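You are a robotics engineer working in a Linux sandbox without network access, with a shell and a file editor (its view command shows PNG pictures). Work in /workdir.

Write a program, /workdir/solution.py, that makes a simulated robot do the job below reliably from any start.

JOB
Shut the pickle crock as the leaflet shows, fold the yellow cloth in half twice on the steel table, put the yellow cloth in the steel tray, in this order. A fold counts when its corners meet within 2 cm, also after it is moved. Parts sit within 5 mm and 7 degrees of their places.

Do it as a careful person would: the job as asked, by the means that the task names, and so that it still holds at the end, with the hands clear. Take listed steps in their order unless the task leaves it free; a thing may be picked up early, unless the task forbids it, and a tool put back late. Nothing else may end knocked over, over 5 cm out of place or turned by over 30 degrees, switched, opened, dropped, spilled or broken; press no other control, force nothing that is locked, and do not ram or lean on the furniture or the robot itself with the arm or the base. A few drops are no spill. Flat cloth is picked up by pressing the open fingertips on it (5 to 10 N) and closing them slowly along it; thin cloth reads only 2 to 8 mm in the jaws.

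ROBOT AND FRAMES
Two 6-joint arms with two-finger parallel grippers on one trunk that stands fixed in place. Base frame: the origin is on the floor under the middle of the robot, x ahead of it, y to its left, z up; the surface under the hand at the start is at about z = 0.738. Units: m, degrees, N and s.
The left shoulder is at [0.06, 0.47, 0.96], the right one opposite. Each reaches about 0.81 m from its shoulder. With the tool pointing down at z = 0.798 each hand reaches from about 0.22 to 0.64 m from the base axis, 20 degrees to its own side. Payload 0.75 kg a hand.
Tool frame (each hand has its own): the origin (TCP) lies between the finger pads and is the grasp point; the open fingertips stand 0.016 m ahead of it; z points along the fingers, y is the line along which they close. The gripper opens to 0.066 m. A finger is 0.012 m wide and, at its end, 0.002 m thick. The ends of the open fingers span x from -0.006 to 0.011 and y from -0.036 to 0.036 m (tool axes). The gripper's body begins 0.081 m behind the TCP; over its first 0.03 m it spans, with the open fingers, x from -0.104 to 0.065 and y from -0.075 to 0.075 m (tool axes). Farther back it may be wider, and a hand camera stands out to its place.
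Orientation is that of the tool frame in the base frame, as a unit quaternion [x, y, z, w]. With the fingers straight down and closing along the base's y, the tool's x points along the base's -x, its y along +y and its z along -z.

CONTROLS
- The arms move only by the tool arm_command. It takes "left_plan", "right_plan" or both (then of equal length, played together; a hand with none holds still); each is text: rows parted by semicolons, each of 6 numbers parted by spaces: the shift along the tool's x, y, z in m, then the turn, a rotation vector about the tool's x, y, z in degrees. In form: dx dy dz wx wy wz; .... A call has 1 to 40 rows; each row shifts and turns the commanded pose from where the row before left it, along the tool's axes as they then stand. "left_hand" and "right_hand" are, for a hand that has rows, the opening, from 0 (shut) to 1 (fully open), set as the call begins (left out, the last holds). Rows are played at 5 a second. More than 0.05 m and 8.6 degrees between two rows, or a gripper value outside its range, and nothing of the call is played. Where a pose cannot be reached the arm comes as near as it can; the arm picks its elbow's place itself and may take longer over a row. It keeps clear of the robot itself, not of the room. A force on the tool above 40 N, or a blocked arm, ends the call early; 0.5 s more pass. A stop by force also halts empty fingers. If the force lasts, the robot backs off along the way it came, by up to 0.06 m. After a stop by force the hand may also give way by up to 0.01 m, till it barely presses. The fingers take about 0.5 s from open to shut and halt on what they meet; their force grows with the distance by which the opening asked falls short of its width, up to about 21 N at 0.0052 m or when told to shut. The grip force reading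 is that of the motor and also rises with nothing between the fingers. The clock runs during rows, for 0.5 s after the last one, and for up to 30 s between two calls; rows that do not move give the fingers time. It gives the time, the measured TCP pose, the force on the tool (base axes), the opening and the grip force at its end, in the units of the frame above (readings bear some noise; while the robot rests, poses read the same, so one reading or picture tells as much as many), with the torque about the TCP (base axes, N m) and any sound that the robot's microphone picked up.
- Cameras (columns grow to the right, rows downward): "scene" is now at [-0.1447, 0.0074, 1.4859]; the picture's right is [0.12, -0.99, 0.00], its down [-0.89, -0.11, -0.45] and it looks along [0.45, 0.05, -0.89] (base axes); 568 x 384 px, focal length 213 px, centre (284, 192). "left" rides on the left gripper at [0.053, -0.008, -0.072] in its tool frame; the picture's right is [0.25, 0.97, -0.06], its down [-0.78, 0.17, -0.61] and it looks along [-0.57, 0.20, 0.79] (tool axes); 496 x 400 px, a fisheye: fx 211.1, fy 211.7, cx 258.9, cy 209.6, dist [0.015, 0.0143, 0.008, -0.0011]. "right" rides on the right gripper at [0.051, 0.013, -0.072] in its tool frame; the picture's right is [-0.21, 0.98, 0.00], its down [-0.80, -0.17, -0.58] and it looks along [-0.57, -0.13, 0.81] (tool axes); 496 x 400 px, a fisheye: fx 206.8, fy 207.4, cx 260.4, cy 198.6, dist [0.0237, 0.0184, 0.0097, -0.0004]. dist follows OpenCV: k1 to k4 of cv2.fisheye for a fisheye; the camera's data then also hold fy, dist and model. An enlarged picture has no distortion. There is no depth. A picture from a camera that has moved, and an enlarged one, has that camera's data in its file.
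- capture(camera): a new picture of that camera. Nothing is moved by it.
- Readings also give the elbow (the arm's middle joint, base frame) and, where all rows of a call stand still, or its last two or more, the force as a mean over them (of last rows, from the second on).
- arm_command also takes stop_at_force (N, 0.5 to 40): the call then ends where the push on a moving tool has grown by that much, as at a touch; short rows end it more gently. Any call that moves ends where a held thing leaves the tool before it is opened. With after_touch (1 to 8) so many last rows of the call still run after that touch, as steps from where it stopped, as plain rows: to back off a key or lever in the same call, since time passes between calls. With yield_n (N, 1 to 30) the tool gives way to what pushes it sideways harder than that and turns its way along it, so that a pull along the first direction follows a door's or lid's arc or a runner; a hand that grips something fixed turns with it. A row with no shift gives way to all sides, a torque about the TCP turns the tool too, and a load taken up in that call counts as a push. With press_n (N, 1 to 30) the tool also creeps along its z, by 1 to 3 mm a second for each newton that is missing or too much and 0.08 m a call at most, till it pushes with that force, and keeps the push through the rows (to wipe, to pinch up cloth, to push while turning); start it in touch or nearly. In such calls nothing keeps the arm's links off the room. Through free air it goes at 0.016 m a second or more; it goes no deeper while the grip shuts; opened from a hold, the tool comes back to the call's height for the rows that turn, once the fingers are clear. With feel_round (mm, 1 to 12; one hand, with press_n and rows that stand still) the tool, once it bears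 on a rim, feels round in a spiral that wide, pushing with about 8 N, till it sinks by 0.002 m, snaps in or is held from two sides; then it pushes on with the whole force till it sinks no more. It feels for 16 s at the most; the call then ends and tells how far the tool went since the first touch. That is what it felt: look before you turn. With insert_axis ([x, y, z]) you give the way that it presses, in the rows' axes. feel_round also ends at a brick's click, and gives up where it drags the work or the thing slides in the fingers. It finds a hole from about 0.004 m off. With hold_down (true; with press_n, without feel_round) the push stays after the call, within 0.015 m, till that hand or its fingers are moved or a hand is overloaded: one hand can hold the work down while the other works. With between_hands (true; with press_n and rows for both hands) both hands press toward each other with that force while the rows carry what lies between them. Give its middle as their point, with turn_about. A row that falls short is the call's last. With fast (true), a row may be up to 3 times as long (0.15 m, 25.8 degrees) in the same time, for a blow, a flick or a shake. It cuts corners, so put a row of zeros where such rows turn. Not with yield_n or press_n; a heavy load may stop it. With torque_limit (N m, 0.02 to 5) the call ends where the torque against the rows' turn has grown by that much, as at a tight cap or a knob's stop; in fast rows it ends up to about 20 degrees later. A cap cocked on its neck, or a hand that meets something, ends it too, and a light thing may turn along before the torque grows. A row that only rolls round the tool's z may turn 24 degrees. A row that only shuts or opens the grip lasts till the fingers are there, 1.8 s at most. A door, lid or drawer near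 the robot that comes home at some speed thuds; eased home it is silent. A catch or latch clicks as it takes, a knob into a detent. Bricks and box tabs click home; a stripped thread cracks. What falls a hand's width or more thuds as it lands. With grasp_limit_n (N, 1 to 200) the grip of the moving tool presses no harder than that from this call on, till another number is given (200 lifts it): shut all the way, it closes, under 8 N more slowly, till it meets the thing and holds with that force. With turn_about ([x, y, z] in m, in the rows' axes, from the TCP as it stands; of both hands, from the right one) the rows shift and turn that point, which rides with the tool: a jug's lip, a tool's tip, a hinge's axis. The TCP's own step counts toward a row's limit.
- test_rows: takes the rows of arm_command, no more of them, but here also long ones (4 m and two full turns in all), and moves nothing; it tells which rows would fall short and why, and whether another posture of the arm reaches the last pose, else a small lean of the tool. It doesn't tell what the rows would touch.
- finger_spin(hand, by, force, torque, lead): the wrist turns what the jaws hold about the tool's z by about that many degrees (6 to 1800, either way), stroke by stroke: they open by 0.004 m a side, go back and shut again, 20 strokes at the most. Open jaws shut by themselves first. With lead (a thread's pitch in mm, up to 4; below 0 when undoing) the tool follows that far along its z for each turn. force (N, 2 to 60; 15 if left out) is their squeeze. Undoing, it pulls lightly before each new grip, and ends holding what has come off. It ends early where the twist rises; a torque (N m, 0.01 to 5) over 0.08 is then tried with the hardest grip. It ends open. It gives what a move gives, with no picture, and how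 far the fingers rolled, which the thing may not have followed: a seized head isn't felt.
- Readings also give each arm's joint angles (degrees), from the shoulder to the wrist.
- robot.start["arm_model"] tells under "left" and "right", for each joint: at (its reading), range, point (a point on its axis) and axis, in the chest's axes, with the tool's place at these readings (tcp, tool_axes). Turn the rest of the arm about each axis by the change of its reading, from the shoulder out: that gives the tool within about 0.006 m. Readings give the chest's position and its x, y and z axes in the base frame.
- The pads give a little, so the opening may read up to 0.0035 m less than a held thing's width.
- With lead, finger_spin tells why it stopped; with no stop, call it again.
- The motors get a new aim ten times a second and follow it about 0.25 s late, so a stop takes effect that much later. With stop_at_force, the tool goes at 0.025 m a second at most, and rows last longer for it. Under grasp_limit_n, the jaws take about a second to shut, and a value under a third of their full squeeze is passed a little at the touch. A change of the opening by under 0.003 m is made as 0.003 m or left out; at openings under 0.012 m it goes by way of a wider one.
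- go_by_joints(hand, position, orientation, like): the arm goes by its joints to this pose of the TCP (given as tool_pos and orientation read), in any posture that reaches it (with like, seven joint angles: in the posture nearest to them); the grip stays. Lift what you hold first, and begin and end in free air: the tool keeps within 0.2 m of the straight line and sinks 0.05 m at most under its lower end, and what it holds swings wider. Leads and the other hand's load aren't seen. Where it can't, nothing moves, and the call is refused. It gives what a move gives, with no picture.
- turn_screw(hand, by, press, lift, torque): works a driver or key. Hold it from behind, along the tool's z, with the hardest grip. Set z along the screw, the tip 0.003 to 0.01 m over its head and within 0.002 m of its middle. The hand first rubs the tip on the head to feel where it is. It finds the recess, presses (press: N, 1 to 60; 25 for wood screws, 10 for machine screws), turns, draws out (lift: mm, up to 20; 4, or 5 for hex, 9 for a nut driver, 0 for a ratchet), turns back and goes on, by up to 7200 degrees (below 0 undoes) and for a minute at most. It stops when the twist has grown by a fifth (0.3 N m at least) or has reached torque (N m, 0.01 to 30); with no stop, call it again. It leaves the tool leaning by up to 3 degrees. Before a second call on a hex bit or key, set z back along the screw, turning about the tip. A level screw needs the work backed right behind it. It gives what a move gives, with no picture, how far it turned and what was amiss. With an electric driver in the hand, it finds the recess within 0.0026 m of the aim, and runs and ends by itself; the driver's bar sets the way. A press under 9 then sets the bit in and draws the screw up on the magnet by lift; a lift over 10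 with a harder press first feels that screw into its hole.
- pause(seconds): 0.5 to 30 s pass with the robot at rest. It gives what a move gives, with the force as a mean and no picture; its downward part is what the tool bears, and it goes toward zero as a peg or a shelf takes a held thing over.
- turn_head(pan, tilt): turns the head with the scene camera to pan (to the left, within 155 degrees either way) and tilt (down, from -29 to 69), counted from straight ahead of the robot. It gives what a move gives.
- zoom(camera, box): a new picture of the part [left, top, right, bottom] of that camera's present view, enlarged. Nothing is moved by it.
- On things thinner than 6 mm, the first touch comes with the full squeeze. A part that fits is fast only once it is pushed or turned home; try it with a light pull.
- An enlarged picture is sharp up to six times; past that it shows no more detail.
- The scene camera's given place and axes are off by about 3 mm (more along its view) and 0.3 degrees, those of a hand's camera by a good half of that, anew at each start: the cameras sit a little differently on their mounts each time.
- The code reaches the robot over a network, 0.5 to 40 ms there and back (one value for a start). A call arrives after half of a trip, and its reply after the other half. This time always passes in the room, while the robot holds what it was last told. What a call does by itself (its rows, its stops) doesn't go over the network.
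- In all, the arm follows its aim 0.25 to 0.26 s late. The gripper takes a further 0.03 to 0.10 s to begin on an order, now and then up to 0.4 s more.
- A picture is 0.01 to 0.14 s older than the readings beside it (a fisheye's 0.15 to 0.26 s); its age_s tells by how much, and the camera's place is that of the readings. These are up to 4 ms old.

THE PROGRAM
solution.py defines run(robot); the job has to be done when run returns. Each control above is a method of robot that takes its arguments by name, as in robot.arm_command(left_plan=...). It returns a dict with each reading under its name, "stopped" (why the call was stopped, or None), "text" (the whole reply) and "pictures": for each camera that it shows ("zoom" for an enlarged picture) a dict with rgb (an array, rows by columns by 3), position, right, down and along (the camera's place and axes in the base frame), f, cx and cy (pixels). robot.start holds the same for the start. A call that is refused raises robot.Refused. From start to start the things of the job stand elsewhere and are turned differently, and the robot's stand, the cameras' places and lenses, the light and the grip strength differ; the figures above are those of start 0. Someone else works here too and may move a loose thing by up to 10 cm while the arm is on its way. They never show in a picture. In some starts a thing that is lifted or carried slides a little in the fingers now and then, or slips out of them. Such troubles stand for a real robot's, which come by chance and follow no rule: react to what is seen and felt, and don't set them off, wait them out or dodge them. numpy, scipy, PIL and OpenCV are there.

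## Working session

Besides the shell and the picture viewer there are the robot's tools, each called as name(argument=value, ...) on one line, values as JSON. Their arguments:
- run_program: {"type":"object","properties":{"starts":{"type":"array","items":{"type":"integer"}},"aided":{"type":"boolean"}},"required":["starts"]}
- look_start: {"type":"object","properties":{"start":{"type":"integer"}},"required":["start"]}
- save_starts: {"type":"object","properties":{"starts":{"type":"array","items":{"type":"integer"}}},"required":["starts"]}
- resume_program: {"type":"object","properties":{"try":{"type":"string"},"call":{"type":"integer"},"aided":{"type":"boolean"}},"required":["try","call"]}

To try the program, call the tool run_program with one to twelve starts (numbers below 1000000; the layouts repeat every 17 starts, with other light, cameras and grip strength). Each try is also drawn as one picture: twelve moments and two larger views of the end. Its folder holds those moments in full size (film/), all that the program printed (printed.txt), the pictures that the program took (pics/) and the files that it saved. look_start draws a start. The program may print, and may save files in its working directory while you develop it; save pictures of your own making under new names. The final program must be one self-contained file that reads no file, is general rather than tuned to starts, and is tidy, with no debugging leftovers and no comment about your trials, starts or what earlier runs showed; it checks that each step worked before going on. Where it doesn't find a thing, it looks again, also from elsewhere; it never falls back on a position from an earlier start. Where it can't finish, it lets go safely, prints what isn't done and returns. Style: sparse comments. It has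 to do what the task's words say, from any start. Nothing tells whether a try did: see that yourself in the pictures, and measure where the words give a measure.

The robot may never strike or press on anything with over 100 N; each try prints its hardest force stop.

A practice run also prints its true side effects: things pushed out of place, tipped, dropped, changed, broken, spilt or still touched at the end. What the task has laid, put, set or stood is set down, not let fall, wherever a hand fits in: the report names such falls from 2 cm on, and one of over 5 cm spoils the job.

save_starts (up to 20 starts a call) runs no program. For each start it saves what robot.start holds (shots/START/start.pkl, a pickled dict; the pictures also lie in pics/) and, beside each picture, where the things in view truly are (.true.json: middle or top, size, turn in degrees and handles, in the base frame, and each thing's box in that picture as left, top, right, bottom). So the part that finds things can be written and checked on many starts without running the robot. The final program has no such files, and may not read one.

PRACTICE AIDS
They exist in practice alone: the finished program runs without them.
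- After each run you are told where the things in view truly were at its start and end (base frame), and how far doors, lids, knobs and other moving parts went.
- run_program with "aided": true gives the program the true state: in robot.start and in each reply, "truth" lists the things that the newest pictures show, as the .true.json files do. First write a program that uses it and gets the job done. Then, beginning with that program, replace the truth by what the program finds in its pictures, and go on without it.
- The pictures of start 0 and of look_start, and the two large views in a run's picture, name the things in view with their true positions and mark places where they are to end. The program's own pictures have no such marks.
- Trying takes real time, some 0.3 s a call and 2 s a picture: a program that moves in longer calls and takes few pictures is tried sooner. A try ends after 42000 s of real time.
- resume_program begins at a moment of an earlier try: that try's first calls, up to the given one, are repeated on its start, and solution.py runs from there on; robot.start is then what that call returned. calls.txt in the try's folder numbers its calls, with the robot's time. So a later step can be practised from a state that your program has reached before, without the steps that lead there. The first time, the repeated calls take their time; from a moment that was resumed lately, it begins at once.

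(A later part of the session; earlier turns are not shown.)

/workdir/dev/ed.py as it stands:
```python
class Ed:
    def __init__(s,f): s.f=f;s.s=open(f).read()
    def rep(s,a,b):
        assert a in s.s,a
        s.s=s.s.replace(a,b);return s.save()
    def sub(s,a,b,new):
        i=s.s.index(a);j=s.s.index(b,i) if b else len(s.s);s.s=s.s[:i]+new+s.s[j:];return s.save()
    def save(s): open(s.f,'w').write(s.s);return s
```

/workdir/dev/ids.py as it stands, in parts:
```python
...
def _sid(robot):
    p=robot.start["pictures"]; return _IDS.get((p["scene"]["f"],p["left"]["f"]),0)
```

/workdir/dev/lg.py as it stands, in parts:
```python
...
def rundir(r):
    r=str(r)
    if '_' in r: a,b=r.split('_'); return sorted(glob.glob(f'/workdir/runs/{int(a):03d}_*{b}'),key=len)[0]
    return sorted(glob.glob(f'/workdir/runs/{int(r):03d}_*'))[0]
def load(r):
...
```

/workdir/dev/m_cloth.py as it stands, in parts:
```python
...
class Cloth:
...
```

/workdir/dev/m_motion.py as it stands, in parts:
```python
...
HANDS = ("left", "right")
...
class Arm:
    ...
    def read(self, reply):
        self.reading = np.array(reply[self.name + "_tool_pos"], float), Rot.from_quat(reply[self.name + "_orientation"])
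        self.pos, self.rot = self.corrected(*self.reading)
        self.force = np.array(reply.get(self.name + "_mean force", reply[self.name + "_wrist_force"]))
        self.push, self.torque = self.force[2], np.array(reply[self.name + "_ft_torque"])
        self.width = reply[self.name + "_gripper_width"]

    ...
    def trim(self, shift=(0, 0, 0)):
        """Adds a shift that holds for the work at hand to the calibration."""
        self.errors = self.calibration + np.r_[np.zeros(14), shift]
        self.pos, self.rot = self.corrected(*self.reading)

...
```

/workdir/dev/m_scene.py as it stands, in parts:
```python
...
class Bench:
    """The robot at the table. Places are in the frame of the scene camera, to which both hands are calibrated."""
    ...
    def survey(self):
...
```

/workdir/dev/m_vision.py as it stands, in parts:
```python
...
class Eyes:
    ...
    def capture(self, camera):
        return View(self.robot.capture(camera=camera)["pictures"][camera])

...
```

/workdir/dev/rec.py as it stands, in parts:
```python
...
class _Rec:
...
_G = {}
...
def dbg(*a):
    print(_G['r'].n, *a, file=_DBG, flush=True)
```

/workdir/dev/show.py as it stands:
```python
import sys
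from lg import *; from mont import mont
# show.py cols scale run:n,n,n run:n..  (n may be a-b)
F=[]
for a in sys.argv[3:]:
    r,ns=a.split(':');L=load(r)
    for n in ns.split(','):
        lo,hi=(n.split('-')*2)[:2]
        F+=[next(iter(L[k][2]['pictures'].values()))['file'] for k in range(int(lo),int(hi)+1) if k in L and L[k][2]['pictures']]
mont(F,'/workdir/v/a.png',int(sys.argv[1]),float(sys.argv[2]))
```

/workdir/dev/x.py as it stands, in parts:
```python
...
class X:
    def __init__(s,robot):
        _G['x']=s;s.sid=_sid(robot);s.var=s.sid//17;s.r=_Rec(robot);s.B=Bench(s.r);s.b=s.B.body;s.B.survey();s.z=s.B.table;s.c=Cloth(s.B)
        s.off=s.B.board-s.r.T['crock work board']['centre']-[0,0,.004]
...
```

```bash
cd /workdir/dev; ./d3 060 1 10 11 3 4 7 8 13 14 15; ls ../runs/060_start10/pics | tail -60 | grep png | tr '\n' ' '
```

```text
== 1 find {'rock': [array([553, 309])], 'disc': [array([423, 321])], 'ring': [array([447, 185]), array([561, 181])], ' lid': [array([343, 219])]} measure disc [0 -1 -1] tilt [-0. -0.] 0 1.0 plan [0. 0.] [36 30 24 61 106 32] measure disc [0 -2 0] tilt [-0. -0.] 0 1.0 held disc [0 -3 0] tilt [-0.3 0.7] 1 0.73 [-1 -1 1] 14.6 measure rock [1 -2 0] tilt [0.1 0.1] 0 0.88 
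  41 over [2 0 5] lower [0 0 -50] 45 [0.8 -0.3 5.6] find {'rock': [array([553, 309])], 'disc': [], 'ring': [array([447, 185]), array([561, 181])], ' lid': [array([343, 219])]} measure ring [0 0 0] tilt [0. 0.] 0 0.78 plan [0. 0.] [21 15 32 48 33] measure ring [0 0 0] tilt [-0. 0.] 0 0.77 held ring [0 -4 1] tilt [-1.9 1.] 1 0.67 [0 -2 1] 45.8 measure rock [1 -2 0] tilt [0. 0.2] 0 0.95 
  73 over [2 -1 0] lower [0 0 -28] 22 [0. -0.6 0.2] find {'rock': [array([553, 307])], 'disc': [], 'ring': [array([561, 181])], ' lid': [array([343, 219])]} measure ring [2 -1 0] tilt [0. 0.] 0 0.87 plan [90. 8.] [20 14 18 84] measure ring [7 -5 0] tilt [-0. -0.] 0 0.93 held ring [0 -3 -1] tilt [-1.8 1.6] 1 0.75 [0 -2 1] 45.6 measure rock [1 -2 0] tilt [0. 0.1] 0 0.79 
  101 over [2 1 -1] lower [1 0 -22] 17 [-0.9 0.5 4.6] find {'rock': [array([553, 307])], 'disc': [], 'ring': [], ' lid': [array([343, 219])]} measure lid [0 0 -1] tilt [0. -0.1] 0 0.93 plan [0. 0.] [39 33 89] measure lid [0 0 -1] tilt [-0. -0.1] 0 0.95 held lid [1 -3 -1] tilt [0.2 0.8] 1 0.7 [0 -1 1] 24.6 measure rock [1 -3 0] tilt [0.1 0.1] 0 0.72 
  127 over [0 -1 5] lower [0 -1 -12] 10 [-1.2 -0.2 5.9] shut [0 2 0] 1.0 1.0 CROCK 0 strip [-2 -12 1] [-393 1 3] [-383 8 15] c [-1 20] trim [-7 11] [4 0] pinch [3. 11.2] [17 18] lifted [0 2 11] [-2 5 18] c [8 2] 
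  248 over [-43 -21 17] swept [-19 -17 9] [-1 -10 11] 
  292 FOLD2 [0 -10] [-10 -17] [4 -5] [2 3 7 1] 0.26 max 20 20 trim [0 2] pinch [7.5] [7] out -20 0.99 TRAY [0 -4] [-9 -18] [4 -6] [7 8 12 5] 0.25 max 20 21 TRAY at [9 -7 6] moved 0
== 10 find {'rock': [array([515, 465])], 'disc': [array([357, 491])], 'ring': [array([465, 343]), array([597, 337])], ' lid': [array([319, 351])]} measure disc [-2 -1 1] tilt [0. -0.] 0 1.0 plan [0. 0.] [38 32 26 104 159 47] measure disc [-2 -1 1] tilt [0. -0.] 0 1.0 held disc [-2 -1 1] tilt [0.2 0.9] 1 0.75 [0 0 -4] 14.8 measure rock [-2 0 1] tilt [0.1 0.] 0 0.88 
  41 over [-2 0 4] lower [1 1 -50] 45 [-0.3 -0.3 5.] find {'rock': [array([515, 465])], 'disc': [], 'ring': [array([465, 343]), array([597, 337])], ' lid': [array([319, 351])]} measure ring [0 1 0] tilt [0. 0.] 0 0.92 plan [45. 8.] [20 14 20 75 32] measure ring [-1 -2 -1] tilt [-0. -0.] 0 0.92 held ring [-3 -2 1] tilt [-3.7 -0.9] 1 0.73 [1 0 0] 46.5 measure rock [-2 0 0] tilt [0.1 0.1] 0 0.93 
  74 over [0 1 1] lower [0 0 -28] 21 [0. 0. -0.] find {'rock': [array([515, 465])], 'disc': [], 'ring': [array([597, 337])], ' lid': [array([319, 351])]} measure ring [0 1 -2] tilt [12.2 0.9] 18 0.95 plan [0. 4.] [13 10 37 173] measure ring [0 1 -2] tilt [12.1 0.5] 18 0.97 held ring [-3 -2 0] tilt [0.3 0.7] 6 0.55 [0 1 1] 46.3 measure rock [-2 -1 0] tilt [0.1 0.] 0 0.88 
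  103 over [1 0 0] lower [1 0 -23] 17 [-1.3 0.1 3.6] find {'rock': [array([515, 465])], 'disc': [], 'ring': [], ' lid': [array([319, 351])]} measure lid [1 -1 0] tilt [0. -0.] 0 0.95 plan [0. 0.] [40 34 88] measure lid [1 -1 0] tilt [0. -0.] 0 0.95 held lid [-3 -1 0] tilt [0.3 0.6] 1 0.68 [0 0 0] 25.4 measure rock [-2 -1 1] tilt [0.1 0.] 0 0.77 
  129 over [-1 -1 6] lower [0 0 -13] 10 [-1.8 0.7 8.2] shut [2 1 0] 1.0 1.0 CROCK 0 strip [2 -4 1] [-393 13 1] [-393 19 8] c [1 7] trim [-1 7] [-6 0] pinch [7.3 11.2] [13 18] lifted [-1 5 4] [-5 12 16] c [1 -10] 
  234 over [-39 -36 16] swept [-14 -33 12] [-6 -16 15] 
  279 FOLD2 [3 -3] [-11 -29] [-1 -16] [2 11 11 1] 0.27 max 31 32 trim [0 1] pinch [4.9] [14] out -16 0.43 TRAY [-4 11] [-21 -18] [-8 -7] [8 14 14 5] 0.25 max 34 35 TRAY at [-7 22 7] moved 0
== 11 find {'rock': [array([587, 338])], 'disc': [array([421, 410])], 'ring': [array([469, 210]), array([693, 216])], ' lid': [array([371, 264])]} measure disc [0 -1 1] tilt [-0. -0.] 0 1.0 plan [0. 0.] [36 30 24 102 193 58] measure disc [0 -1 1] tilt [-0. -0.] 0 1.0 held disc [0 0 -1] tilt [0.9 1.4] 2 0.68 [0 -4 -1] 14.6 measure rock [-1 0 1] tilt [0.1 -0.] 0 0.88 
  40 over [-1 0 7] lower [-1 0 -51] 45 [-3.5 0.8 4.4] find {'rock': [array([587, 338])], 'disc': [], 'ring': [array([469, 210]), array([693, 216])], ' lid': [array([371, 264])]} measure ring [0 0 -2] tilt [-0. 0.] 0 0.82 plan [0. 0.] [18 12 45 101 39] measure ring [0 0 -1] tilt [-0. -0.] 0 0.82 held ring [-1 0 0] tilt [-0.5 0.] 1 0.77 [0 -4 2] 46.0 measure rock [-1 1 1] tilt [0.1 0.2] 0 0.95 
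  73 over [-1 0 0] lower [0 -1 -29] 21 [-0.2 0.1 -0.1] find {'rock': [array([587, 338])], 'disc': [], 'ring': [array([693, 216])], ' lid': [array([371, 264])]} measure ring [0 1 -1] tilt [-0. 0.] 0 0.87 plan [0. 32.] [9 35 6 145] measure ring [0 1 -1] tilt [-0.1 0.] 0 0.92 find {'rock': [array([587, 338])], 'disc': [], 'ring': [], ' lid': [array([371, 264])]} 
  103 over [-175 42 -89] lower [-1 0 -10] 0 [-4. 0.3 7.2] measure ring [1 -1 -2] tilt [-0. 0.] 0 0.83 plan [-30. 0.] [18 12 23 23] measure ring [1 -1 -1] tilt [-0. -0.] 0 0.8 held ring [-1 0 0] tilt [0. -1.2] 1 0.7 [-1 -3 2] 47.2 measure rock [-1 0 1] tilt [0.1 0.2] 0 0.86 
  124 over [0 1 4] lower [1 0 -22] 17 [-0.3 0.6 5.9] find {'rock': [array([587, 338])], 'disc': [], 'ring': [], ' lid': [array([371, 264])]} measure lid [0 0 0] tilt [-0. -0.1] 0 0.93 plan [0. 0.] [39 33 90] measure lid [0 0 -1] tilt [-0. -0.] 0 0.95 held lid [-1 0 -1] tilt [-0.3 1.] 1 0.67 [0 -3 0] 25.2 measure rock [-1 0 0] tilt [0.1 0.] 0 0.74 
  149 over [0 -1 7] lower [1 0 -12] 10 [1. -0.2 4.8] shut [3 0 0] 1.0 1.0 CROCK 0 strip [-4 5 1] [-399 32 1] [-393 40 7] c [0 7] trim [-4 2] [-5 0] pinch [5.2 4.4] [19 21] lifted [2 12 -4] [3 4 17] c [5 1] 
  249 over [-48 -16 18] swept [-19 -3 24] [-1 -3 16] 
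  292 FOLD2 [-4 2] [-3 1] [4 2] [2 4 14 1] 0.26 max 8 13 trim [1 -2] pinch [7.6] [9] out -14 0.78 TRAY [-3 17] [-4 -9] [5 -6] [6 9 18 7] 0.26 max 26 28 TRAY at [-10 3 7] moved 0
== 3 find {'rock': [array([554, 433])], 'disc': [array([398, 477])], 'ring': [array([572, 293]), array([508, 307])], ' lid': [array([354, 325])]} measure disc [0 0 1] tilt [0. -0.] 0 1.0 plan [0. 0.] [36 30 24 147 102 61] measure disc [0 0 1] tilt [0. -0.] 0 1.0 held disc [1 -1 1] tilt [0.5 0.8] 1 0.68 [0 -1 0] 14.7 measure rock [1 0 1] tilt [0.1 -0.] 0 0.87 
  41 over [1 0 6] lower [1 0 -50] 45 [-1.7 -0.3 4.4] find {'rock': [array([554, 433])], 'disc': [], 'ring': [array([572, 293]), array([506, 307])], ' lid': [array([354, 325])]} measure ring [1 0 -2] tilt [-0. 0.] 0 0.83 plan [45. 8.] [17 11 17 19 33] measure ring [2 -1 0] tilt [-0. -0.] 0 0.87 held ring [0 -1 1] tilt [-1.5 -0.1] 1 0.63 [0 -2 1] 46.9 measure rock [1 1 1] tilt [0.1 0.2] 0 0.91 
  76 over [1 0 0] lower [0 -1 -29] 23 [0.1 0.3 0.3] find {'rock': [array([554, 433])], 'disc': [], 'ring': [array([572, 293])], ' lid': [array([354, 325])]} measure ring [1 1 -2] tilt [-0. 0.] 0 0.93 plan [-30. 0.] [18 12 22 101] measure ring [0 2 0] tilt [-0. -0.] 0 0.78 held ring [0 -1 1] tilt [-1.4 -0.1] 0 0.72 [1 -1 1] 46.9 measure rock [1 0 1] tilt [0.1 0.1] 0 0.86 
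  102 over [3 0 0] lower [0 0 -22] 17 [-0.7 0.1 3.7] find {'rock': [array([554, 433])], 'disc': [], 'ring': [], ' lid': [array([354, 325])]} measure lid [0 1 -1] tilt [-0. -0.] 0 0.95 plan [0. 0.] [39 33 89] measure lid [-1 1 -2] tilt [-0. -0.] 0 0.93 held lid [0 0 0] tilt [0. 0.5] 1 0.67 [1 -1 2] 24.8 measure rock [1 0 1] tilt [0. 0.] 0 0.75 
  132 over [1 1 6] lower [1 1 -13] 10 [-2.5 -0.8 6.8] shut [0 1 0] 1.0 1.0 CROCK 0 strip [2 -3 0] [-393 9 0] [-392 12 5] c [-1 5] trim [-5 0] [0 0] pinch [8. 4.6] [23 8] lifted [-3 15 -5] [-4 16 1] c [2 4] 
  240 over [-38 -19 17] swept [-6 0 16] [-3 2 17] 
  284 FOLD2 [2 -3] [-2 2] [4 4] [2 8 10 0] 0.27 max 7 12 trim [0 -1] pinch [4.6] [8] out -13 0.73 TRAY [3 0] [-7 -5] [0 -2] [6 13 13 4] 0.22 max 11 14 TRAY at [3 6 6] moved 0
== 4 find {'rock': [array([576, 392])], 'disc': [array([446, 390])], 'ring': [array([464, 254]), array([648, 256])], ' lid': [array([378, 280])]} measure disc [0 -2 0] tilt [-0. -0.] 0 1.0 plan [0. 0.] [37 31 25 62 107 33] measure disc [20 3 0] tilt [-0. -0.] 0 1.0 
  28 SETBACK the wooden disc has moved find {'rock': [array([576, 392])], 'disc': [array([396, 378])], 'ring': [array([464, 254]), array([648, 256])], ' lid': [array([378, 280])]} measure disc [1 -1 0] tilt [-0. -0.] 0 1.0 plan [-30. 0.] [36 30 44 85 135 19] measure disc [0 -1 0] tilt [0. -0.1] 0 1.0 held disc [1 -2 1] tilt [0.1 0.3] 0 0.73 [0 1 0] 14.6 measure rock [2 -1 0] tilt [0. 0.] 0 0.85 
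  47 over [1 0 7] lower [1 0 -51] 45 [0. 0.6 5.8] find {'rock': [array([576, 392])], 'disc': [], 'ring': [array([464, 254]), array([648, 256])], ' lid': [array([378, 280])]} measure ring [2 -1 -2] tilt [-0. -0.] 0 0.8 plan [0. 0.] [19 13 42 89 18] measure ring [2 -1 -1] tilt [-0. -0.] 0 0.87 held ring [1 -2 1] tilt [-1.9 -1.7] 1 0.78 [0 -2 1] 47.0 measure rock [1 -1 1] tilt [0. 0.1] 0 0.92 
  80 over [0 1 0] lower [-1 0 -31] 22 [-1.3 -0.2 1.7] find {'rock': [array([576, 392])], 'disc': [], 'ring': [array([648, 256])], ' lid': [array([376, 280])]} measure ring [4 0 -3] tilt [12.4 -7.4] 17 0.93 plan [30. 36.] [8 14 31 131] measure ring [5 1 -3] tilt [11.4 -8.9] 17 0.92 find {'rock': [array([576, 392])], 'disc': [], 'ring': [], ' lid': [array([376, 280])]} 
  109 over [-180 17 -90] lower [1 1 -10] 0 [-2.2 1. 4.9] measure ring [1 -1 -3] tilt [-0. -0.] 0 0.77 plan [-30. 0.] [18 12 30 29] measure ring [1 -1 -2] tilt [-0. -0.] 0 0.83 held ring [1 -2 0] tilt [0.1 -2.9] 0 0.8 [-1 0 2] 47.0 measure rock [2 -2 0] tilt [0. 0.] 0 0.83 
  133 over [2 -1 -1] lower [1 0 -20] 17 [-0.5 0.6 4.7] find {'rock': [array([576, 392])], 'disc': [], 'ring': [], ' lid': [array([378, 280])]} measure lid [1 -1 -2] tilt [-0. -0.1] 0 0.95 plan [0. 0.] [39 33 88] measure lid [1 -1 -2] tilt [-0. -0.] 0 0.95 held lid [1 -2 0] tilt [0.1 0.3] 1 0.68 [0 0 0] 24.8 measure rock [2 -2 0] tilt [0.1 0.] 0 0.75 
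  160 over [1 0 6] lower [1 0 -14] 10 [1.8 0.6 9.1] shut [-1 2 0] 1.0 1.0 CROCK 0 strip [3 -6 1] [-389 10 1] [-389 12 6] c [-1 1] trim [-4 0] [8 1] pinch [5. 3.9] [23 13] lifted [-5 17 -4] [-9 19 2] c [3 6] 
  261 over [-37 -17 20] swept [-15 4 19] [-4 10 17] 
  303 FOLD2 [3 -5] [-6 7] [1 11] [3 9 11 1] 0.27 max 16 18 trim [0 1] pinch [6.5] [5] out -18 0.65 TRAY [2 0] [-5 0] [2 1] [7 13 14 5] 0.23 max 7 11 TRAY at [-7 18 7] moved 0
== 7 find {'rock': [array([558, 334])], 'disc': [array([342, 372])], 'ring': [array([490, 212]), array([576, 190])], ' lid': [array([358, 226])]} measure disc [-2 1 0] tilt [-0. -0.] 0 1.0 plan [0. 0.] [35 29 45 105 154 48] measure disc [-2 2 0] tilt [-0. -0.1] 0 1.0 held disc [-6 3 2] tilt [-0.2 0.2] 0 0.78 [0 -1 0] 14.8 measure rock [-4 3 3] tilt [-0.1 0.] 0 0.81 
  42 over [0 1 7] lower [3 1 -51] 45 [-0.5 -0.7 7.6] find {'rock': [array([558, 334])], 'disc': [], 'ring': [array([490, 212]), array([576, 190])], ' lid': [array([358, 226])]} measure ring [1 2 -1] tilt [0. 0.] 0 0.73 plan [-60. 0.] [19 13 19 31 36] measure ring [1 2 -1] tilt [0. 0.] 0 0.83 held ring [-6 3 4] tilt [-1.9 -1.] 0 0.77 [-1 -1 2] 46.4 measure rock [-4 3 3] tilt [-0.2 0.1] 0 0.86 
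  76 over [1 0 0] lower [1 -1 -28] 21 [-0.1 -0.1 0.1] find {'rock': [array([558, 334])], 'disc': [], 'ring': [array([576, 190])], ' lid': [array([358, 226])]} measure ring [5 -1 -3] tilt [-0. -0.5] 0 0.25 
  89 SETBACK the stone ring is not where it was find {'rock': [array([558, 334])], 'disc': [], 'ring': [array([576, 190])], ' lid': [array([358, 226])]} measure ring [4 -1 -1] tilt [-0.5 -1.9] 0 0.2 
  93 SETBACK the stone ring is not where it was find {'rock': [array([558, 334])], 'disc': [], 'ring': [array([576, 190])], ' lid': [array([358, 226])]} measure ring [4 -1 -2] tilt [-0.3 -1.7] 0 0.22 
  97 SETBACK the stone ring is not where it was find {'rock': [array([558, 334])], 'disc': [], 'ring': [array([576, 190])], ' lid': [array([358, 226])]} measure ring [1 3 -2] tilt [-0. 0.] 0 0.67 plan [-60. 0.] [18 12 21 93] measure ring [1 0 -1] tilt [-0.6 -3.8] 0 0.57 held ring [-7 3 3] tilt [-1.9 -1.6] 1 0.7 [-2 -1 3] 47.2 measure rock [-4 3 3] tilt [-0.1 0.1] 0 0.76 
  114 over [2 1 0] lower [2 0 -22] 17 [-2.3 -0.2 7.] find {'rock': [array([558, 334])], 'disc': [], 'ring': [], ' lid': [array([358, 226])]} measure lid [0 1 -2] tilt [-0. -0.1] 0 0.93 plan [0. 0.] [38 32 87] measure lid [0 1 -2] tilt [-0. -0.1] 0 0.95 held lid [-6 3 2] tilt [-0. 0.4] 1 0.75 [0 -1 1] 24.8 measure rock [-5 3 3] tilt [-0.1 0.] 0 0.69 
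  144 over [0 -1 6] lower [2 0 -14] 10 [-0.7 -0.8 9.5] shut [3 -3 0] 1.0 1.0 CROCK 0 strip [2 -7 1] [-353 17 1] [-352 19 5] c [-3 2] trim [0 3] [-1 0] pinch [3.2 4.4] [18 19] lifted [0 18 -1] [5 10 32] c [5 8] 
  245 over [-36 -16 18] swept [-39 -4 27] [9 0 3] 
  290 FOLD2 [1 -5] [-2 8] [6 5] [2 4 10 1] 0.26 max 13 16 trim [0 0] pinch [7.2] [9] out -13 0.98 TRAY [1 0] [0 3] [6 3] [6 8 14 5] 0.23 max 7 10 TRAY at [6 -8 6] moved 0
== 8 find {'rock': [array([588, 380])], 'disc': [array([458, 392])], 'ring': [array([474, 260]), array([644, 262])], ' lid': [array([378, 288])]} measure disc [1 -2 -1] tilt [-0. -0.] 0 1.0 plan [0. 0.] [36 30 24 56 106 32] measure disc [2 -2 -1] tilt [-0. -0.] 0 1.0 held disc [1 -2 1] tilt [-0.3 0.7] 1 0.77 [0 -2 0] 14.6 measure rock [2 -2 2] tilt [0.1 -0.] 0 0.92 
  39 over [1 0 5] lower [1 1 -50] 45 [-0.5 0.5 3.8] find {'rock': [array([588, 380])], 'disc': [], 'ring': [array([474, 260]), array([644, 262])], ' lid': [array([378, 288])]} measure ring [3 0 -1] tilt [0. 0.] 0 0.83 plan [0. 0.] [19 13 32 89 26] measure ring [3 -1 0] tilt [0. -0.] 0 0.8 held ring [1 -2 1] tilt [-0.5 -0.3] 1 0.78 [0 -3 1] 46.8 measure rock [2 -2 2] tilt [0. 0.2] 0 0.92 
  71 over [1 0 1] lower [0 -1 -28] 22 [-0.3 -0.1 0.1] find {'rock': [array([588, 380])], 'disc': [], 'ring': [array([644, 262])], ' lid': [array([378, 288])]} measure ring [3 -1 0] tilt [-1.1 0.2] 0 0.92 plan [60. 32.] [17 11 17 101] measure ring [7 -4 -1] tilt [0.4 -1.5] 0 0.88 find {'rock': [array([588, 380])], 'disc': [], 'ring': [], ' lid': [array([378, 288])]} 
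  99 over [-179 31 -88] lower [1 0 -12] 0 [-5.5 2.1 10.4] measure ring [1 -2 -1] tilt [0. 0.] 0 0.8 plan [-30. 0.] [19 13 26 23] measure ring [-12 5 -1] tilt [-0. -0.] 0 0.9 
  109 SETBACK the stone ring has moved find {'rock': [array([588, 380])], 'disc': [], 'ring': [array([494, 388])], ' lid': [array([378, 288])]} measure ring [2 -2 -1] tilt [-0. -0.] 0 0.87 plan [0. 12.] [18 12 21 41] measure ring [2 -2 0] tilt [-0. -0.] 0 0.82 held ring [2 -3 0] tilt [-2.3 0.7] 1 0.77 [0 -2 0] 45.6 measure rock [3 -2 1] tilt [0.1 0.2] 0 0.81 
  128 over [2 1 0] lower [1 0 -22] 17 [-0.5 0.5 4.3] find {'rock': [array([588, 380])], 'disc': [], 'ring': [], ' lid': [array([378, 288])]} measure lid [2 -1 -1] tilt [-0. -0.] 0 0.95 plan [0. 0.] [39 33 92] measure lid [2 -1 -1] tilt [-0. -0.] 0 0.95 held lid [1 -2 1] tilt [0.3 0.8] 1 0.72 [0 -3 1] 25.1 measure rock [2 -2 2] tilt [0.1 0.] 0 0.75 
  155 over [0 0 7] lower [-1 0 -12] 10 [0.6 -0.4 5.1] shut [0 2 0] 1.0 1.0 CROCK 0 strip [3 -10 1] [-357 6 1] [-359 9 6] c [1 2] trim [-5 5] [1 0] pinch [4.1 6.4] [23 14] lifted [-11 13 -7] [-9 16 2] c [8 9] 
  252 over [-37 -14 18] swept [-16 4 19] [-4 7 16] 
  295 FOLD2 [0 -7] [-13 7] [-3 9] [3 8 13 1] 0.26 max 19 23 trim [0 0] pinch [4.3] [14] out 0 0.96 TRAY [1 -2] [-10 -10] [0 0] [7 13 17 5] 0.23 max 14 18 TRAY at [-7 22 6] moved 0
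== 13 find {'rock': [array([495, 323])], 'disc': [array([327, 365])], 'ring': [array([471, 175]), array([593, 149])], ' lid': [array([291, 225])]} measure disc [-1 0 0] tilt [0. -0.] 0 1.0 plan [0. 0.] [37 31 24 106 199 49] measure disc [-1 0 0] tilt [0. -0.] 0 1.0 held disc [-4 1 0] tilt [0.3 1.1] 1 0.75 [0 1 0] 14.6 measure rock [-3 2 -1] tilt [0. 0.] 0 0.83 
  41 over [-1 0 4] lower [0 0 -50] 45 [-0.3 0.4 4.6] find {'rock': [array([495, 323])], 'disc': [], 'ring': [array([471, 175]), array([593, 149])], ' lid': [array([291, 225])]} measure ring [0 1 -2] tilt [-0. -0.] 0 0.85 plan [-15. 0.] [19 13 19 57 72] measure ring [1 1 -1] tilt [0. 0.] 0 0.97 held ring [-4 1 0] tilt [-2.6 0.1] 1 0.68 [-1 1 1] 45.8 measure rock [-3 2 0] tilt [0.1 0.2] 0 0.91 
  73 over [0 2 0] lower [0 0 -30] 20 [0.3 -0.1 -0.3] find {'rock': [array([495, 323])], 'disc': [], 'ring': [array([593, 149])], ' lid': [array([291, 225])]} measure ring [2 2 -3] tilt [-0. -0.] 0 0.95 plan [0. 16.] [9 46 57 176] measure ring [1 3 -3] tilt [-0. -0.] 0 0.95 held ring [-4 1 0] tilt [-2.7 -1.2] 1 0.78 [0 0 2] 47.0 measure rock [-3 3 0] tilt [0.2 0.2] 0 0.8 
  102 over [1 2 0] lower [3 0 -21] 17 [-1.2 0.8 3.4] find {'rock': [array([495, 323])], 'disc': [], 'ring': [], ' lid': [array([291, 225])]} measure lid [0 0 -1] tilt [0. -0.] 0 0.95 plan [0. 0.] [39 33 89] measure lid [0 0 -2] tilt [-0. -0.] 0 0.93 held lid [-3 1 -1] tilt [-0.2 0.5] 1 0.68 [1 2 1] 24.8 measure rock [-3 2 -1] tilt [0.1 0.] 0 0.76 
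  129 over [-1 0 6] lower [0 0 -13] 10 [-0.9 0.3 4.2] shut [4 -1 0] 1.0 1.0 CROCK 0 strip [3 -4 1] [-390 -2 1] [-390 2 7] c [-2 4] trim [-1 4] [1 0] pinch [4.7 4.6] [25 21] lifted [-4 18 -7] [-10 17 0] c [4 5] 
  223 over [-39 -20 19] swept [-9 2 19] [-2 4 17] 
  267 FOLD2 [1 -2] [-3 4] [2 6] [3 8 9 1] 0.26 max 8 11 trim [0 0] pinch [4.6] [6] out -19 0.92 TRAY [2 0] [-6 -6] [4 0] [7 12 14 5] 0.23 max 12 13 TRAY at [8 -2 7] moved 0
== 14 find {'rock': [array([515, 367])], 'disc': [array([363, 431])], 'ring': [array([615, 231]), array([455, 245])], ' lid': [array([303, 287])]} measure disc [-1 -2 -1] tilt [-0. -0.] 0 1.0 plan [0. 0.] [36 30 24 185 102 56] measure disc [-1 -2 -1] tilt [-0. -0.] 0 1.0 find {'rock': [array([515, 367])], 'disc': [array([355, 431])], 'ring': [array([455, 245]), array([615, 231])], ' lid': [array([303, 287])]} measure disc [-1 -3 -1] tilt [-0. -0.] 0 1.0 plan [0. 0.] [36 30 24 104 191 54] measure disc [-1 -3 -1] tilt [-0. -0.] 0 1.0 held disc [-3 -2 0] tilt [-0.5 -0.3] 0 0.73 [-1 -1 0] 14.7 measure rock [-2 -1 0] tilt [0. -0.] 0 0.87 
  54 over [-1 0 6] lower [1 -1 -50] 45 [-1.2 -0.2 5.6] find {'rock': [array([515, 367])], 'disc': [], 'ring': [array([615, 231]), array([455, 245])], ' lid': [array([303, 287])]} measure ring [1 0 -1] tilt [0. 0.] 0 0.8 plan [60. 8.] [19 13 19 91 48] measure ring [-25 -11 -1] tilt [-0. -0.] 0 0.93 
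  76 SETBACK the stone ring has moved find {'rock': [array([515, 367])], 'disc': [], 'ring': [array([615, 231]), array([511, 259])], ' lid': [array([303, 287])]} measure ring [0 1 -1] tilt [0. -0.] 0 0.9 plan [90. 8.] [19 13 17 41 76] measure ring [5 -5 -2] tilt [0. -0.] 0 0.93 held ring [-3 -2 -1] tilt [-3.8 -1.3] 0 0.77 [0 0 1] 46.2 measure rock [-2 -1 -1] tilt [0. 0.2] 0 0.94 
  95 over [0 1 0] lower [1 0 -31] 23 [0. -0. -0.1] find {'rock': [array([515, 367])], 'disc': [], 'ring': [array([615, 231])], ' lid': [array([303, 287])]} measure ring [1 2 -1] tilt [-0. -0.] 0 1.0 plan [0. 16.] [11 30 28 183] measure ring [1 1 -2] tilt [-0. 0.] 0 0.97 held ring [-3 -3 -1] tilt [-2.2 0.8] 1 0.75 [0 -1 1] 46.0 measure rock [-2 0 -1] tilt [0. 0.2] 0 0.83 
  122 over [0 0 0] lower [2 0 -22] 17 [-1.4 0.4 4.] find {'rock': [array([515, 367])], 'disc': [], 'ring': [], ' lid': [array([303, 287])]} measure lid [1 -1 -2] tilt [-0. -0.] 0 0.93 plan [0. 0.] [39 33 88] measure lid [1 -1 -2] tilt [-0. -0.] 0 0.95 held lid [-3 -2 -1] tilt [0.4 0.3] 1 0.68 [1 1 1] 25.3 measure rock [-2 -1 0] tilt [0. 0.] 0 0.73 
  149 over [-1 -1 4] lower [0 0 -12] 10 [0.6 0.2 7.9] shut [3 2 0] 1.0 1.0 CROCK 0 strip [1 -3 1] [-373 -15 1] [-373 -11 5] c [0 2] trim [-7 9] [2 0] pinch [10.3 6.5] [13 15] lifted [-10 20 -2] [-8 20 17] c [9 4] 
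  248 over [-35 -19 17] swept [-20 4 22] [4 2 5] 
  294 FOLD2 [1 -4] [-8 5] [4 2] [3 4 7 1] 0.25 max 13 14 trim [0 1] pinch [10.3] [0] out -23 0.95 TRAY [0 -1] [-7 1] [4 -1] [7 8 11 5] 0.23 max 11 12 TRAY at [5 -1 7] moved 0
== 15 find {'rock': [array([509, 396])], 'disc': [array([379, 402])], 'ring': [array([439, 262]), array([521, 268])], ' lid': [array([303, 298])]} measure disc [-1 1 0] tilt [-0. -0.] 0 1.0 plan [0. 0.] [36 30 24 79 106 32] measure disc [-1 0 -1] tilt [-0. -0.] 0 1.0 held disc [-4 2 -1] tilt [-0.1 0.3] 1 0.75 [0 1 -1] 14.5 measure rock [-4 3 -1] tilt [0. 0.] 0 0.85 
  40 over [-1 0 5] lower [1 -1 -50] 45 [-2.2 -0.1 4.4] find {'rock': [array([509, 396])], 'disc': [], 'ring': [array([439, 262]), array([521, 268])], ' lid': [array([303, 298])]} measure ring [0 1 -1] tilt [-0. -0.] 0 0.9 plan [0. 0.] [20 14 21 39 41] measure ring [0 1 -1] tilt [-0. -0.] 0 0.87 held ring [-4 2 0] tilt [-2.6 -0.2] 1 0.78 [0 1 0] 46.2 measure rock [-4 3 -1] tilt [0. 0.2] 0 0.95 
  73 over [0 0 0] lower [0 0 -28] 22 [-0.2 0.1 -0.3] find {'rock': [array([507, 396])], 'disc': [], 'ring': [array([521, 268])], ' lid': [array([303, 298])]} measure ring [-1 2 -1] tilt [0. 0.] 0 0.85 plan [75. 12.] [18 12 20 77] measure ring [-1 -1 -2] tilt [0. -0.] 0 0.9 held ring [-3 1 -1] tilt [-2.9 -0.4] 1 0.78 [0 1 0] 46.9 measure rock [-3 3 -1] tilt [0. 0.1] 0 0.84 
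  98 over [0 2 0] lower [2 1 -22] 17 [-1.5 0.3 4.4] find {'rock': [array([509, 396])], 'disc': [], 'ring': [], ' lid': [array([301, 296])]} measure lid [0 -1 -1] tilt [-0. -0.] 0 0.93 plan [0. 0.] [39 33 90] measure lid [0 -1 -2] tilt [-0. -0.] 0 0.93 held lid [-4 2 -2] tilt [0. 0.5] 1 0.67 [-1 0 0] 24.6 measure rock [-4 3 -1] tilt [0. 0.] 0 0.77 
  128 over [0 0 6] lower [1 -1 -13] 10 [-0.5 -0.2 6.1] shut [5 -2 0] 0.9833333333333333 1.0 CROCK 0 strip [0 -2 1] [-373 16 1] [-373 18 8] c [-2 2] trim [-2 5] [0 0] pinch [10.3 4.4] [24 23] lifted [-8 14 -8] [-8 17 15] c [5 1] 
  232 over [-37 -19 17] swept [-27 -7 25] [-2 2 10] 
  275 FOLD2 [1 -3] [-10 -4] [-1 1] [3 7 11 1] 0.26 max 11 15 trim [0 0] pinch [4.4] [10] out -22 0.97 TRAY [0 -2] [-6 -16] [-1 -1] [7 11 15 5] 0.24 max 17 19 TRAY at [11 -3 6] moved 0
231_zoom.png 232_zoom.png 235_zoom.png 236_zoom.png 265_zoom.png 266_zoom.png 268_zoom.png 269_zoom.png 271_zoom.png 276_zoom.png 279_zoom.png 280_zoom.png 297_zoom.png 299_zoom.png 300_zoom.png 315_zoom.png 317_zoom.png 318_zoom.png 319_zoom.png 321_zoom.png 322_zoom.png 323_zoom.png 324_zoom.png 328_zoom.png 360_zoom.png 361_zoom.png 366_zoom.png 367_zoom.png 368_zoom.png 369_zoom.png 
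```

```bash
cd /workdir/dev; cat lg.py; cat crop.py; python - <<'EOF'
from ed import Ed
e=Ed('d3')
e.rep("        if tag in('calib',","        if tag=='CROCK': out=[];continue\n        if tag in('calib',")
EOF
grep -n "corners\|lifted\|over" ../runs/060_start10/dbg.txt | tail -4;grep -n "corners\|lifted\|over" ../runs/060_start1/dbg.txt | tail -4; sed -n '228,236p' ../runs/060_start10/calls.txt | cut -c1-100
```

```text
import pickle,glob,json,numpy as np
from PIL import Image
def rundir(r):
    r=str(r)
    if '_' in r: a,b=r.split('_'); return sorted(glob.glob(f'/workdir/runs/{int(a):03d}_*{b}'),key=len)[0]
    return sorted(glob.glob(f'/workdir/runs/{int(r):03d}_*'))[0]
def load(r):
    L={};f=open(rundir(r)+'/log.pkl','rb')
    files=sorted(glob.glob(rundir(r)+'/pics/*.png'),key=lambda p:int(p.split('/')[-1].split('_')[0]))
    files=[p for p in files if not p.split('/')[-1].startswith('000')]
    while 1:
        try: n,name,kw,q=pickle.load(f)
        except EOFError: return L
        if n>0 and name!='note':
            for c,p in q['pictures'].items():
                p['file']=files.pop(0) if files else None
        L[n]=(name,kw,q)
def pic(L,n):
    p=dict(next(iter(L[n][2]['pictures'].values())))
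    p['rgb']=np.array(Image.open(p['file']).convert('RGB'));return p
import sys
from lg import *
# crop.py cols half_m px run:n,n ...   (crop of the picture of call n round the true corner C2)
cols,half,px=int(sys.argv[1]),float(sys.argv[2]),int(sys.argv[3]);I=[]
for a in sys.argv[4:]:
    r,ns=a.split(':');L=load(r)
    for n in map(int,ns.split(',')):
        rep=L[n][2];p=next(iter(rep['pictures'].values()))
        C=np.array([t for t in rep['truth'] if t['name']=='yellow cloth'][0]['own_corners'])
        d=C[[1,2]].mean(0)-[0,half*.5,0]-p['position'];z=d@p['along']
        u,v=p['cx']+p['f']*(d@p['right'])/z,p['cy']+p['f']*(d@p['down'])/z;h=p['f']*half/z
        I.append(Image.open(p['file']).convert('RGB').crop((int(u-h),int(v-h),int(u+h),int(v+h))).resize((px,px),Image.BICUBIC))
W=Image.new('RGB',(cols*(px+2),-(-len(I)//cols)*(px+2)))
for k,i in enumerate(I): W.paste(i,(k%cols*(px+2),k//cols*(px+2)))
W.save('/workdir/v/a.png')
50:198 corners [1 7]
54:228 lifted sp 109 [-1  5  4] [-5 12 16] [ 7.3 11.2]
55:232 corners [  1 -10]
56:234 over 9 T [-39 -36  16] [ 2 -4  1] [-91 -54  29] [-46 -24  32]
55:215 corners [-1 20]
59:242 lifted sp 107 [ 0  2 11] [-2  5 18] [ 3.  11.2]
60:246 corners [8 2]
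61:248 over 0 T [-43 -21  17] [ -1 -12   2] [-45 -18  28] [-47 -14  35]
228 343.6 s zoom
229 343.7 s zoom
230 347.1 s arm_command
231 347.1 s zoom
232 347.2 s zoom
233 352.1 s arm_command
234 352.2 s zoom
235 353.4 s arm_command
236 354.7 s arm_command
```

```bash
cd /workdir/dev; python show.py 3 0.75 060_start10:195,231,234 060_start1:212,245,248
```

```text
(no output)
```

View /workdir/v/a.png

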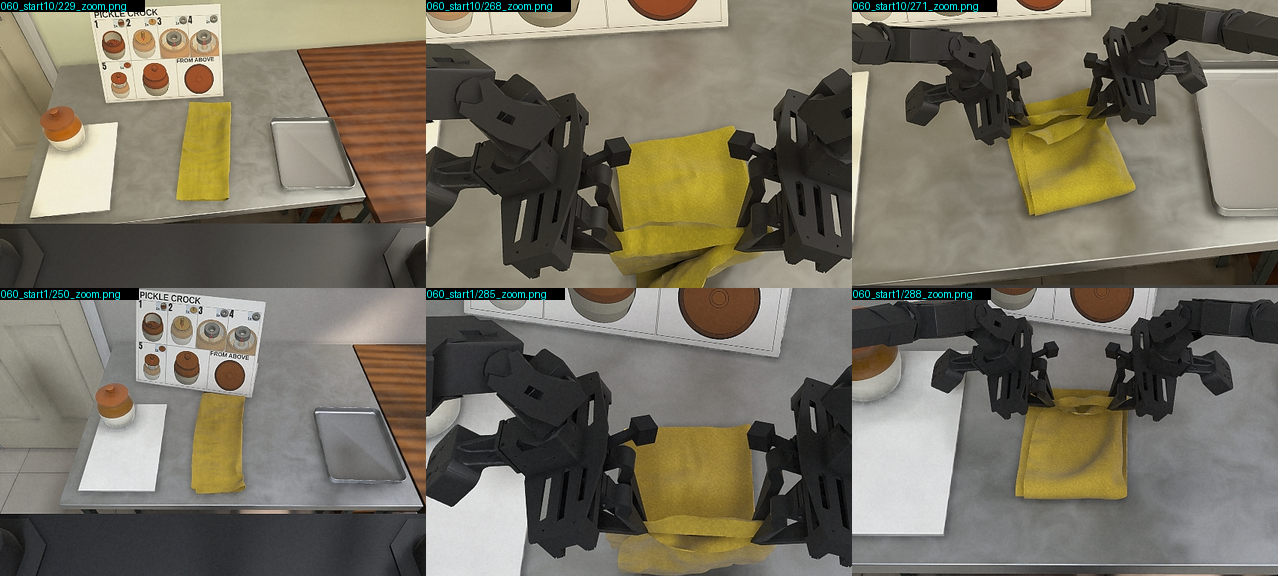

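```bash
cd /workdir/dev; cat > st.py <<'EOF'
# st.py RUN start:call ...  -> states.py (bench state + commanded poses) for resumed runs
import sys,base64,os
from lg import *
G={'dbg':lambda *a:0}
exec(''.join(open(f'm_{m}.py').read() for m in 'motion vision scene'.split()),G)
from scipy.spatial.transform import Rotation as Rot
class Replay:
    def __init__(s,L,d):
        s.L=L;s.n=0;s.start=L[0][2]
        for c,p in s.start['pictures'].items(): p['rgb']=np.array(Image.open(f'/workdir/shots/{d}/pics/000_{c}.png').convert('RGB'))
    def __getattr__(s,name):
        def call(**kw):
            s.n+=1;assert s.L[s.n][0]==name,(s.n,name);q=s.L[s.n][2]
            for p in q['pictures'].values(): p['rgb']=np.array(Image.open(p['file']).convert('RGB'))
            return q
        return call
S={}
for a in sys.argv[2:]:
    st,ns=a.split(':');r=f'{sys.argv[1]}_start{st}';L=load(r);cf=f'/tmp/st_{r}.pkl'
    if not os.path.exists(cf):
        B=G['Bench'](Replay(L,st));B.survey()
        pickle.dump(({k:v for k,v in vars(B).items() if k not in('body','eyes')},[a.calibration for a in B.body.arms]),open(cf,'wb'))
    ns=list(map(int,ns.split(',')));rd=lambda q,h:(np.array(q[h+'_tool_pos']),Rot.from_quat(q[h+'_orientation']))
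    aim={h:rd(L[0][2],h) for h in('left','right')}
    for n in range(1,max(ns)+1):
        name,kw,q=L[n]
        for h in aim:
            if h+'_plan' in kw and name=='arm_command':
                for row in kw[h+'_plan'].split(';'):
                    v=np.array(row.split(),float);p,R=aim[h];aim[h]=p+R.apply(v[:3]),R*Rot.from_rotvec(v[3:],degrees=True)
                if q['stopped'] or f'{h} hand out of reach' in q['text']: aim[h]=rd(q,h)
        if n in ns:
            assert name=='arm_command',(a,n,name,[k for k in range(n-6,n+6) if L[k][0]=='arm_command'])
            S[(q['clock'],*q['left_tool_pos'])]=(int(st),pickle.load(open(cf,'rb')),[(p,R.as_quat()) for p,R in aim.values()],L[0][2]['arm_model'],L[0][2]['truth'])
open('states.py','w').write('_STATES=%r\n'%base64.b64encode(pickle.dumps(S)))
EOF
python - <<'EOF'
from ed import Ed
e=Ed('x.py')
e.sub("        _G['x']=s;","        s.off=","""        _G['x']=s;s.r=_Rec(robot)
        if robot.start['clock']>5:
            import pickle,base64;q=s.r.start
            s.sid,(V,cal),aims,q['arm_model'],T=pickle.loads(base64.b64decode(_STATES))[(q['clock'],*q['left_tool_pos'])]
            s.r.T={t['name']:t for t in T}
            q['pictures']={c:s.r.capture(camera=c)['pictures'][c] for c in ('scene',)+HANDS};s.B=Bench(s.r);vars(s.B).update(V)
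            for a,c,(p,R) in zip(s.B.body.arms,cal,aims): a.calibration=c;a.trim();a.aim=p,Rot.from_quat(R)
        else: s.sid=_sid(robot);s.B=Bench(s.r);s.B.survey()
        s.var=s.sid//17;s.b=s.B.body;s.z=s.B.table;s.c=Cloth(s.B)
""")
Ed('mk').rep('ids.py x.py','ids.py states.py x.py')
EOF
for s in 1 3 4 7 8 10 11 13 14 15; do echo $s $(grep -E " (look|FOLD2)" ../runs/060_start$s/dbg.txt | cut -d' ' -f1,2 | tr '\n' ' '); done
```

```text
1 138 look 169 look 197 look 213 look 291 look 292 FOLD2 295 look 335 look
3 144 look 181 look 198 look 283 look 284 FOLD2 287 look 334 look
4 171 look 208 look 224 look 302 look 303 FOLD2 306 look 348 look
7 156 look 191 look 207 look 289 look 290 FOLD2 293 look 345 look
8 166 look 198 look 213 look 294 look 295 FOLD2 298 look 336 look
10 140 look 180 look 196 look 278 look 279 FOLD2 282 look 324 look
11 160 look 198 look 213 look 291 look 292 FOLD2 295 look 334 look
13 140 look 178 look 192 look 266 look 267 FOLD2 270 look 313 look
14 160 look 199 look 214 look 293 look 294 FOLD2 297 look 340 look
15 139 look 179 look 195 look 274 look 275 FOLD2 278 look 314 look
```

```bash
cd /workdir/dev; cat > a32.py <<'EOF'
import sys,re
from lg import *
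np.set_printoptions(linewidth=200)
for run,ss in (('059','0 4 5 6 7 8 10 11 13 14 16'),('060','1 3 4 7 8 10 11 13 14 15')):
  for s in ss.split():
    r=f'{run}_start{s}';L=load(r);D=[l.split() for l in open(rundir(r)+'/dbg.txt')]
    ns=[[int(l[0]) for l in D if l[1]==t][-1] for t in('FOLD2','grasp','TRAY')];w=[l[2] for l in D if l[1]=='pinch'][-1]
    out=[]
    for n in ns:
        while not any(t['name']=='yellow cloth' for t in L[n][2].get('truth') or []): n-=1
        C=np.array([t for t in L[n][2]['truth'] if t['name']=='yellow cloth'][0]['own_corners']);out.append(((C[[3,2,1]]-C[0])[:,:2]*1000).round().astype(int))
    print(r,w,'y',out[0][:,1],(out[1]-out[0])[:,1],(out[2]-out[1])[:,1],' x',out[0][:,0],(out[1]-out[0])[:,0],(out[2]-out[1])[:,0])
EOF
python a32.py
```

```text
059_start0 [4.1] y [-8  6  4] [ 2 -8 -4] [ 5  0 -5]  x [ 4 -2  9] [  0 -11  -6] [-2  8  1]
059_start4 [4.9] y [-4  5  7] [-1  2  0] [ 4 -5 -7]  x [  2 -25 -10] [0 0 1] [0 2 1]
059_start5 [8.] y [-1 -3  4] [ 0 -8 -2] [ 2 -2 -2]  x [  2 -12  -4] [ 0 -4  0] [0 4 2]
059_start6 [3.7] y [-5  7  2] [1 3 0] [12 -3  4]  x [  0 -15  -3] [-1  3  1] [-2  4  4]
059_start7 [4.8] y [5 3 7] [  0 -10   0] [ 4 -3 -3]  x [ -5 -25  -3] [ 0 -7  1] [-8  4 -3]
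059_start8 [7.8] y [-4  4  6] [0 1 1] [ 4 -6 -4]  x [  1 -12  -4] [ 0 -2 -1] [ 1  3 -1]
059_start10 [7.5] y [ 8 -6  1] [ 1 -3 -1] [-9 -4 -3]  x [ -9 -18  -3] [ 1 -4 -2] [-1  4  1]
059_start11 [7.] y [17 15 15] [-1 -9 -5] [ 3  0 -4]  x [ -8 -11  -4] [ 1 -9 -4] [1 3 3]
059_start13 [4.7] y [-1  2  6] [-1 -6 -2] [  1 -11  -4]  x [ 1 -9 -3] [ 0 -2  1] [-1  8  2]
059_start14 [10.5] y [-2 -8 -4] [0 1 0] [ 2 -5  2]  x [-1 -8  0] [ 0 -4  0] [ 0 -1 -1]
059_start16 [6.2] y [-3 -8  2] [ 0 -5 -2] [ 6 -1  1]  x [ 5 13 17] [-1 -4 -1] [-3  9  1]
060_start1 [7.5] y [-10 -17  -5] [0 1 0] [ 6 -2 -1]  x [  0 -10   4] [-1 -5 -2] [1 6 2]
060_start3 [4.6] y [-3  2  4] [ 0 -5 -3] [ 3 -2 -3]  x [ 2 -2  4] [ 0 -5 -2] [ 1  0 -2]
060_start4 [6.5] y [-5  7 11] [ 0 -2 -2] [ 5 -5 -8]  x [ 3 -6  1] [ 1 -1  0] [-2  2  1]
060_start7 [7.2] y [-5  8  5] [ 0 -2 -2] [ 5 -3  0]  x [ 1 -2  6] [ 0 -1  0] [0 3 0]
060_start8 [4.3] y [-7  7  9] [-1 -9 -3] [ 6 -8 -6]  x [  0 -13  -3] [ 0 -7 -1] [ 1 10  4]
060_start10 [4.9] y [ -3 -29 -16] [-2  4  5] [16  7  4]  x [  3 -11  -1] [-1 -7 -7] [-6 -3  0]
060_start11 [7.6] y [2 1 2] [ 1 -6 -1] [14 -4 -7]  x [-4 -3  4] [-1 -4 -2] [2 3 3]
060_start13 [4.6] y [-2  4  6] [ 0 -7 -1] [ 2 -3 -5]  x [ 1 -3  2] [ 0 -6  0] [1 3 2]
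060_start14 [10.3] y [-4  5  2] [0 1 0] [ 3 -5 -3]  x [ 1 -8  4] [0 0 0] [-1  1  0]
060_start15 [4.4] y [-3 -4  1] [-1 -7  0] [ 2 -5 -2]  x [  1 -10  -1] [ 0 -3 -1] [-1  7  1]
```

```bash
cd /workdir/dev; grep -E "look|FOLD2" ../runs/059_start6/dbg.txt | tail -3 | cut -c1-80; python crop.py 4 0.13 330 060_start11:295,334 060_start10:282,324 060_start8:298,336 060_start15:278,314
```

```text
156 FOLD2 [ 0 -5] [-15   7] [-3  2] [3 8 6 1] 0.25 max 19 20
159 look [413  80] [191 150] -4.3 [9 5 5 0]
201 look [ 586 -361] [190 146] 13.3 [13  8 14  1]
```

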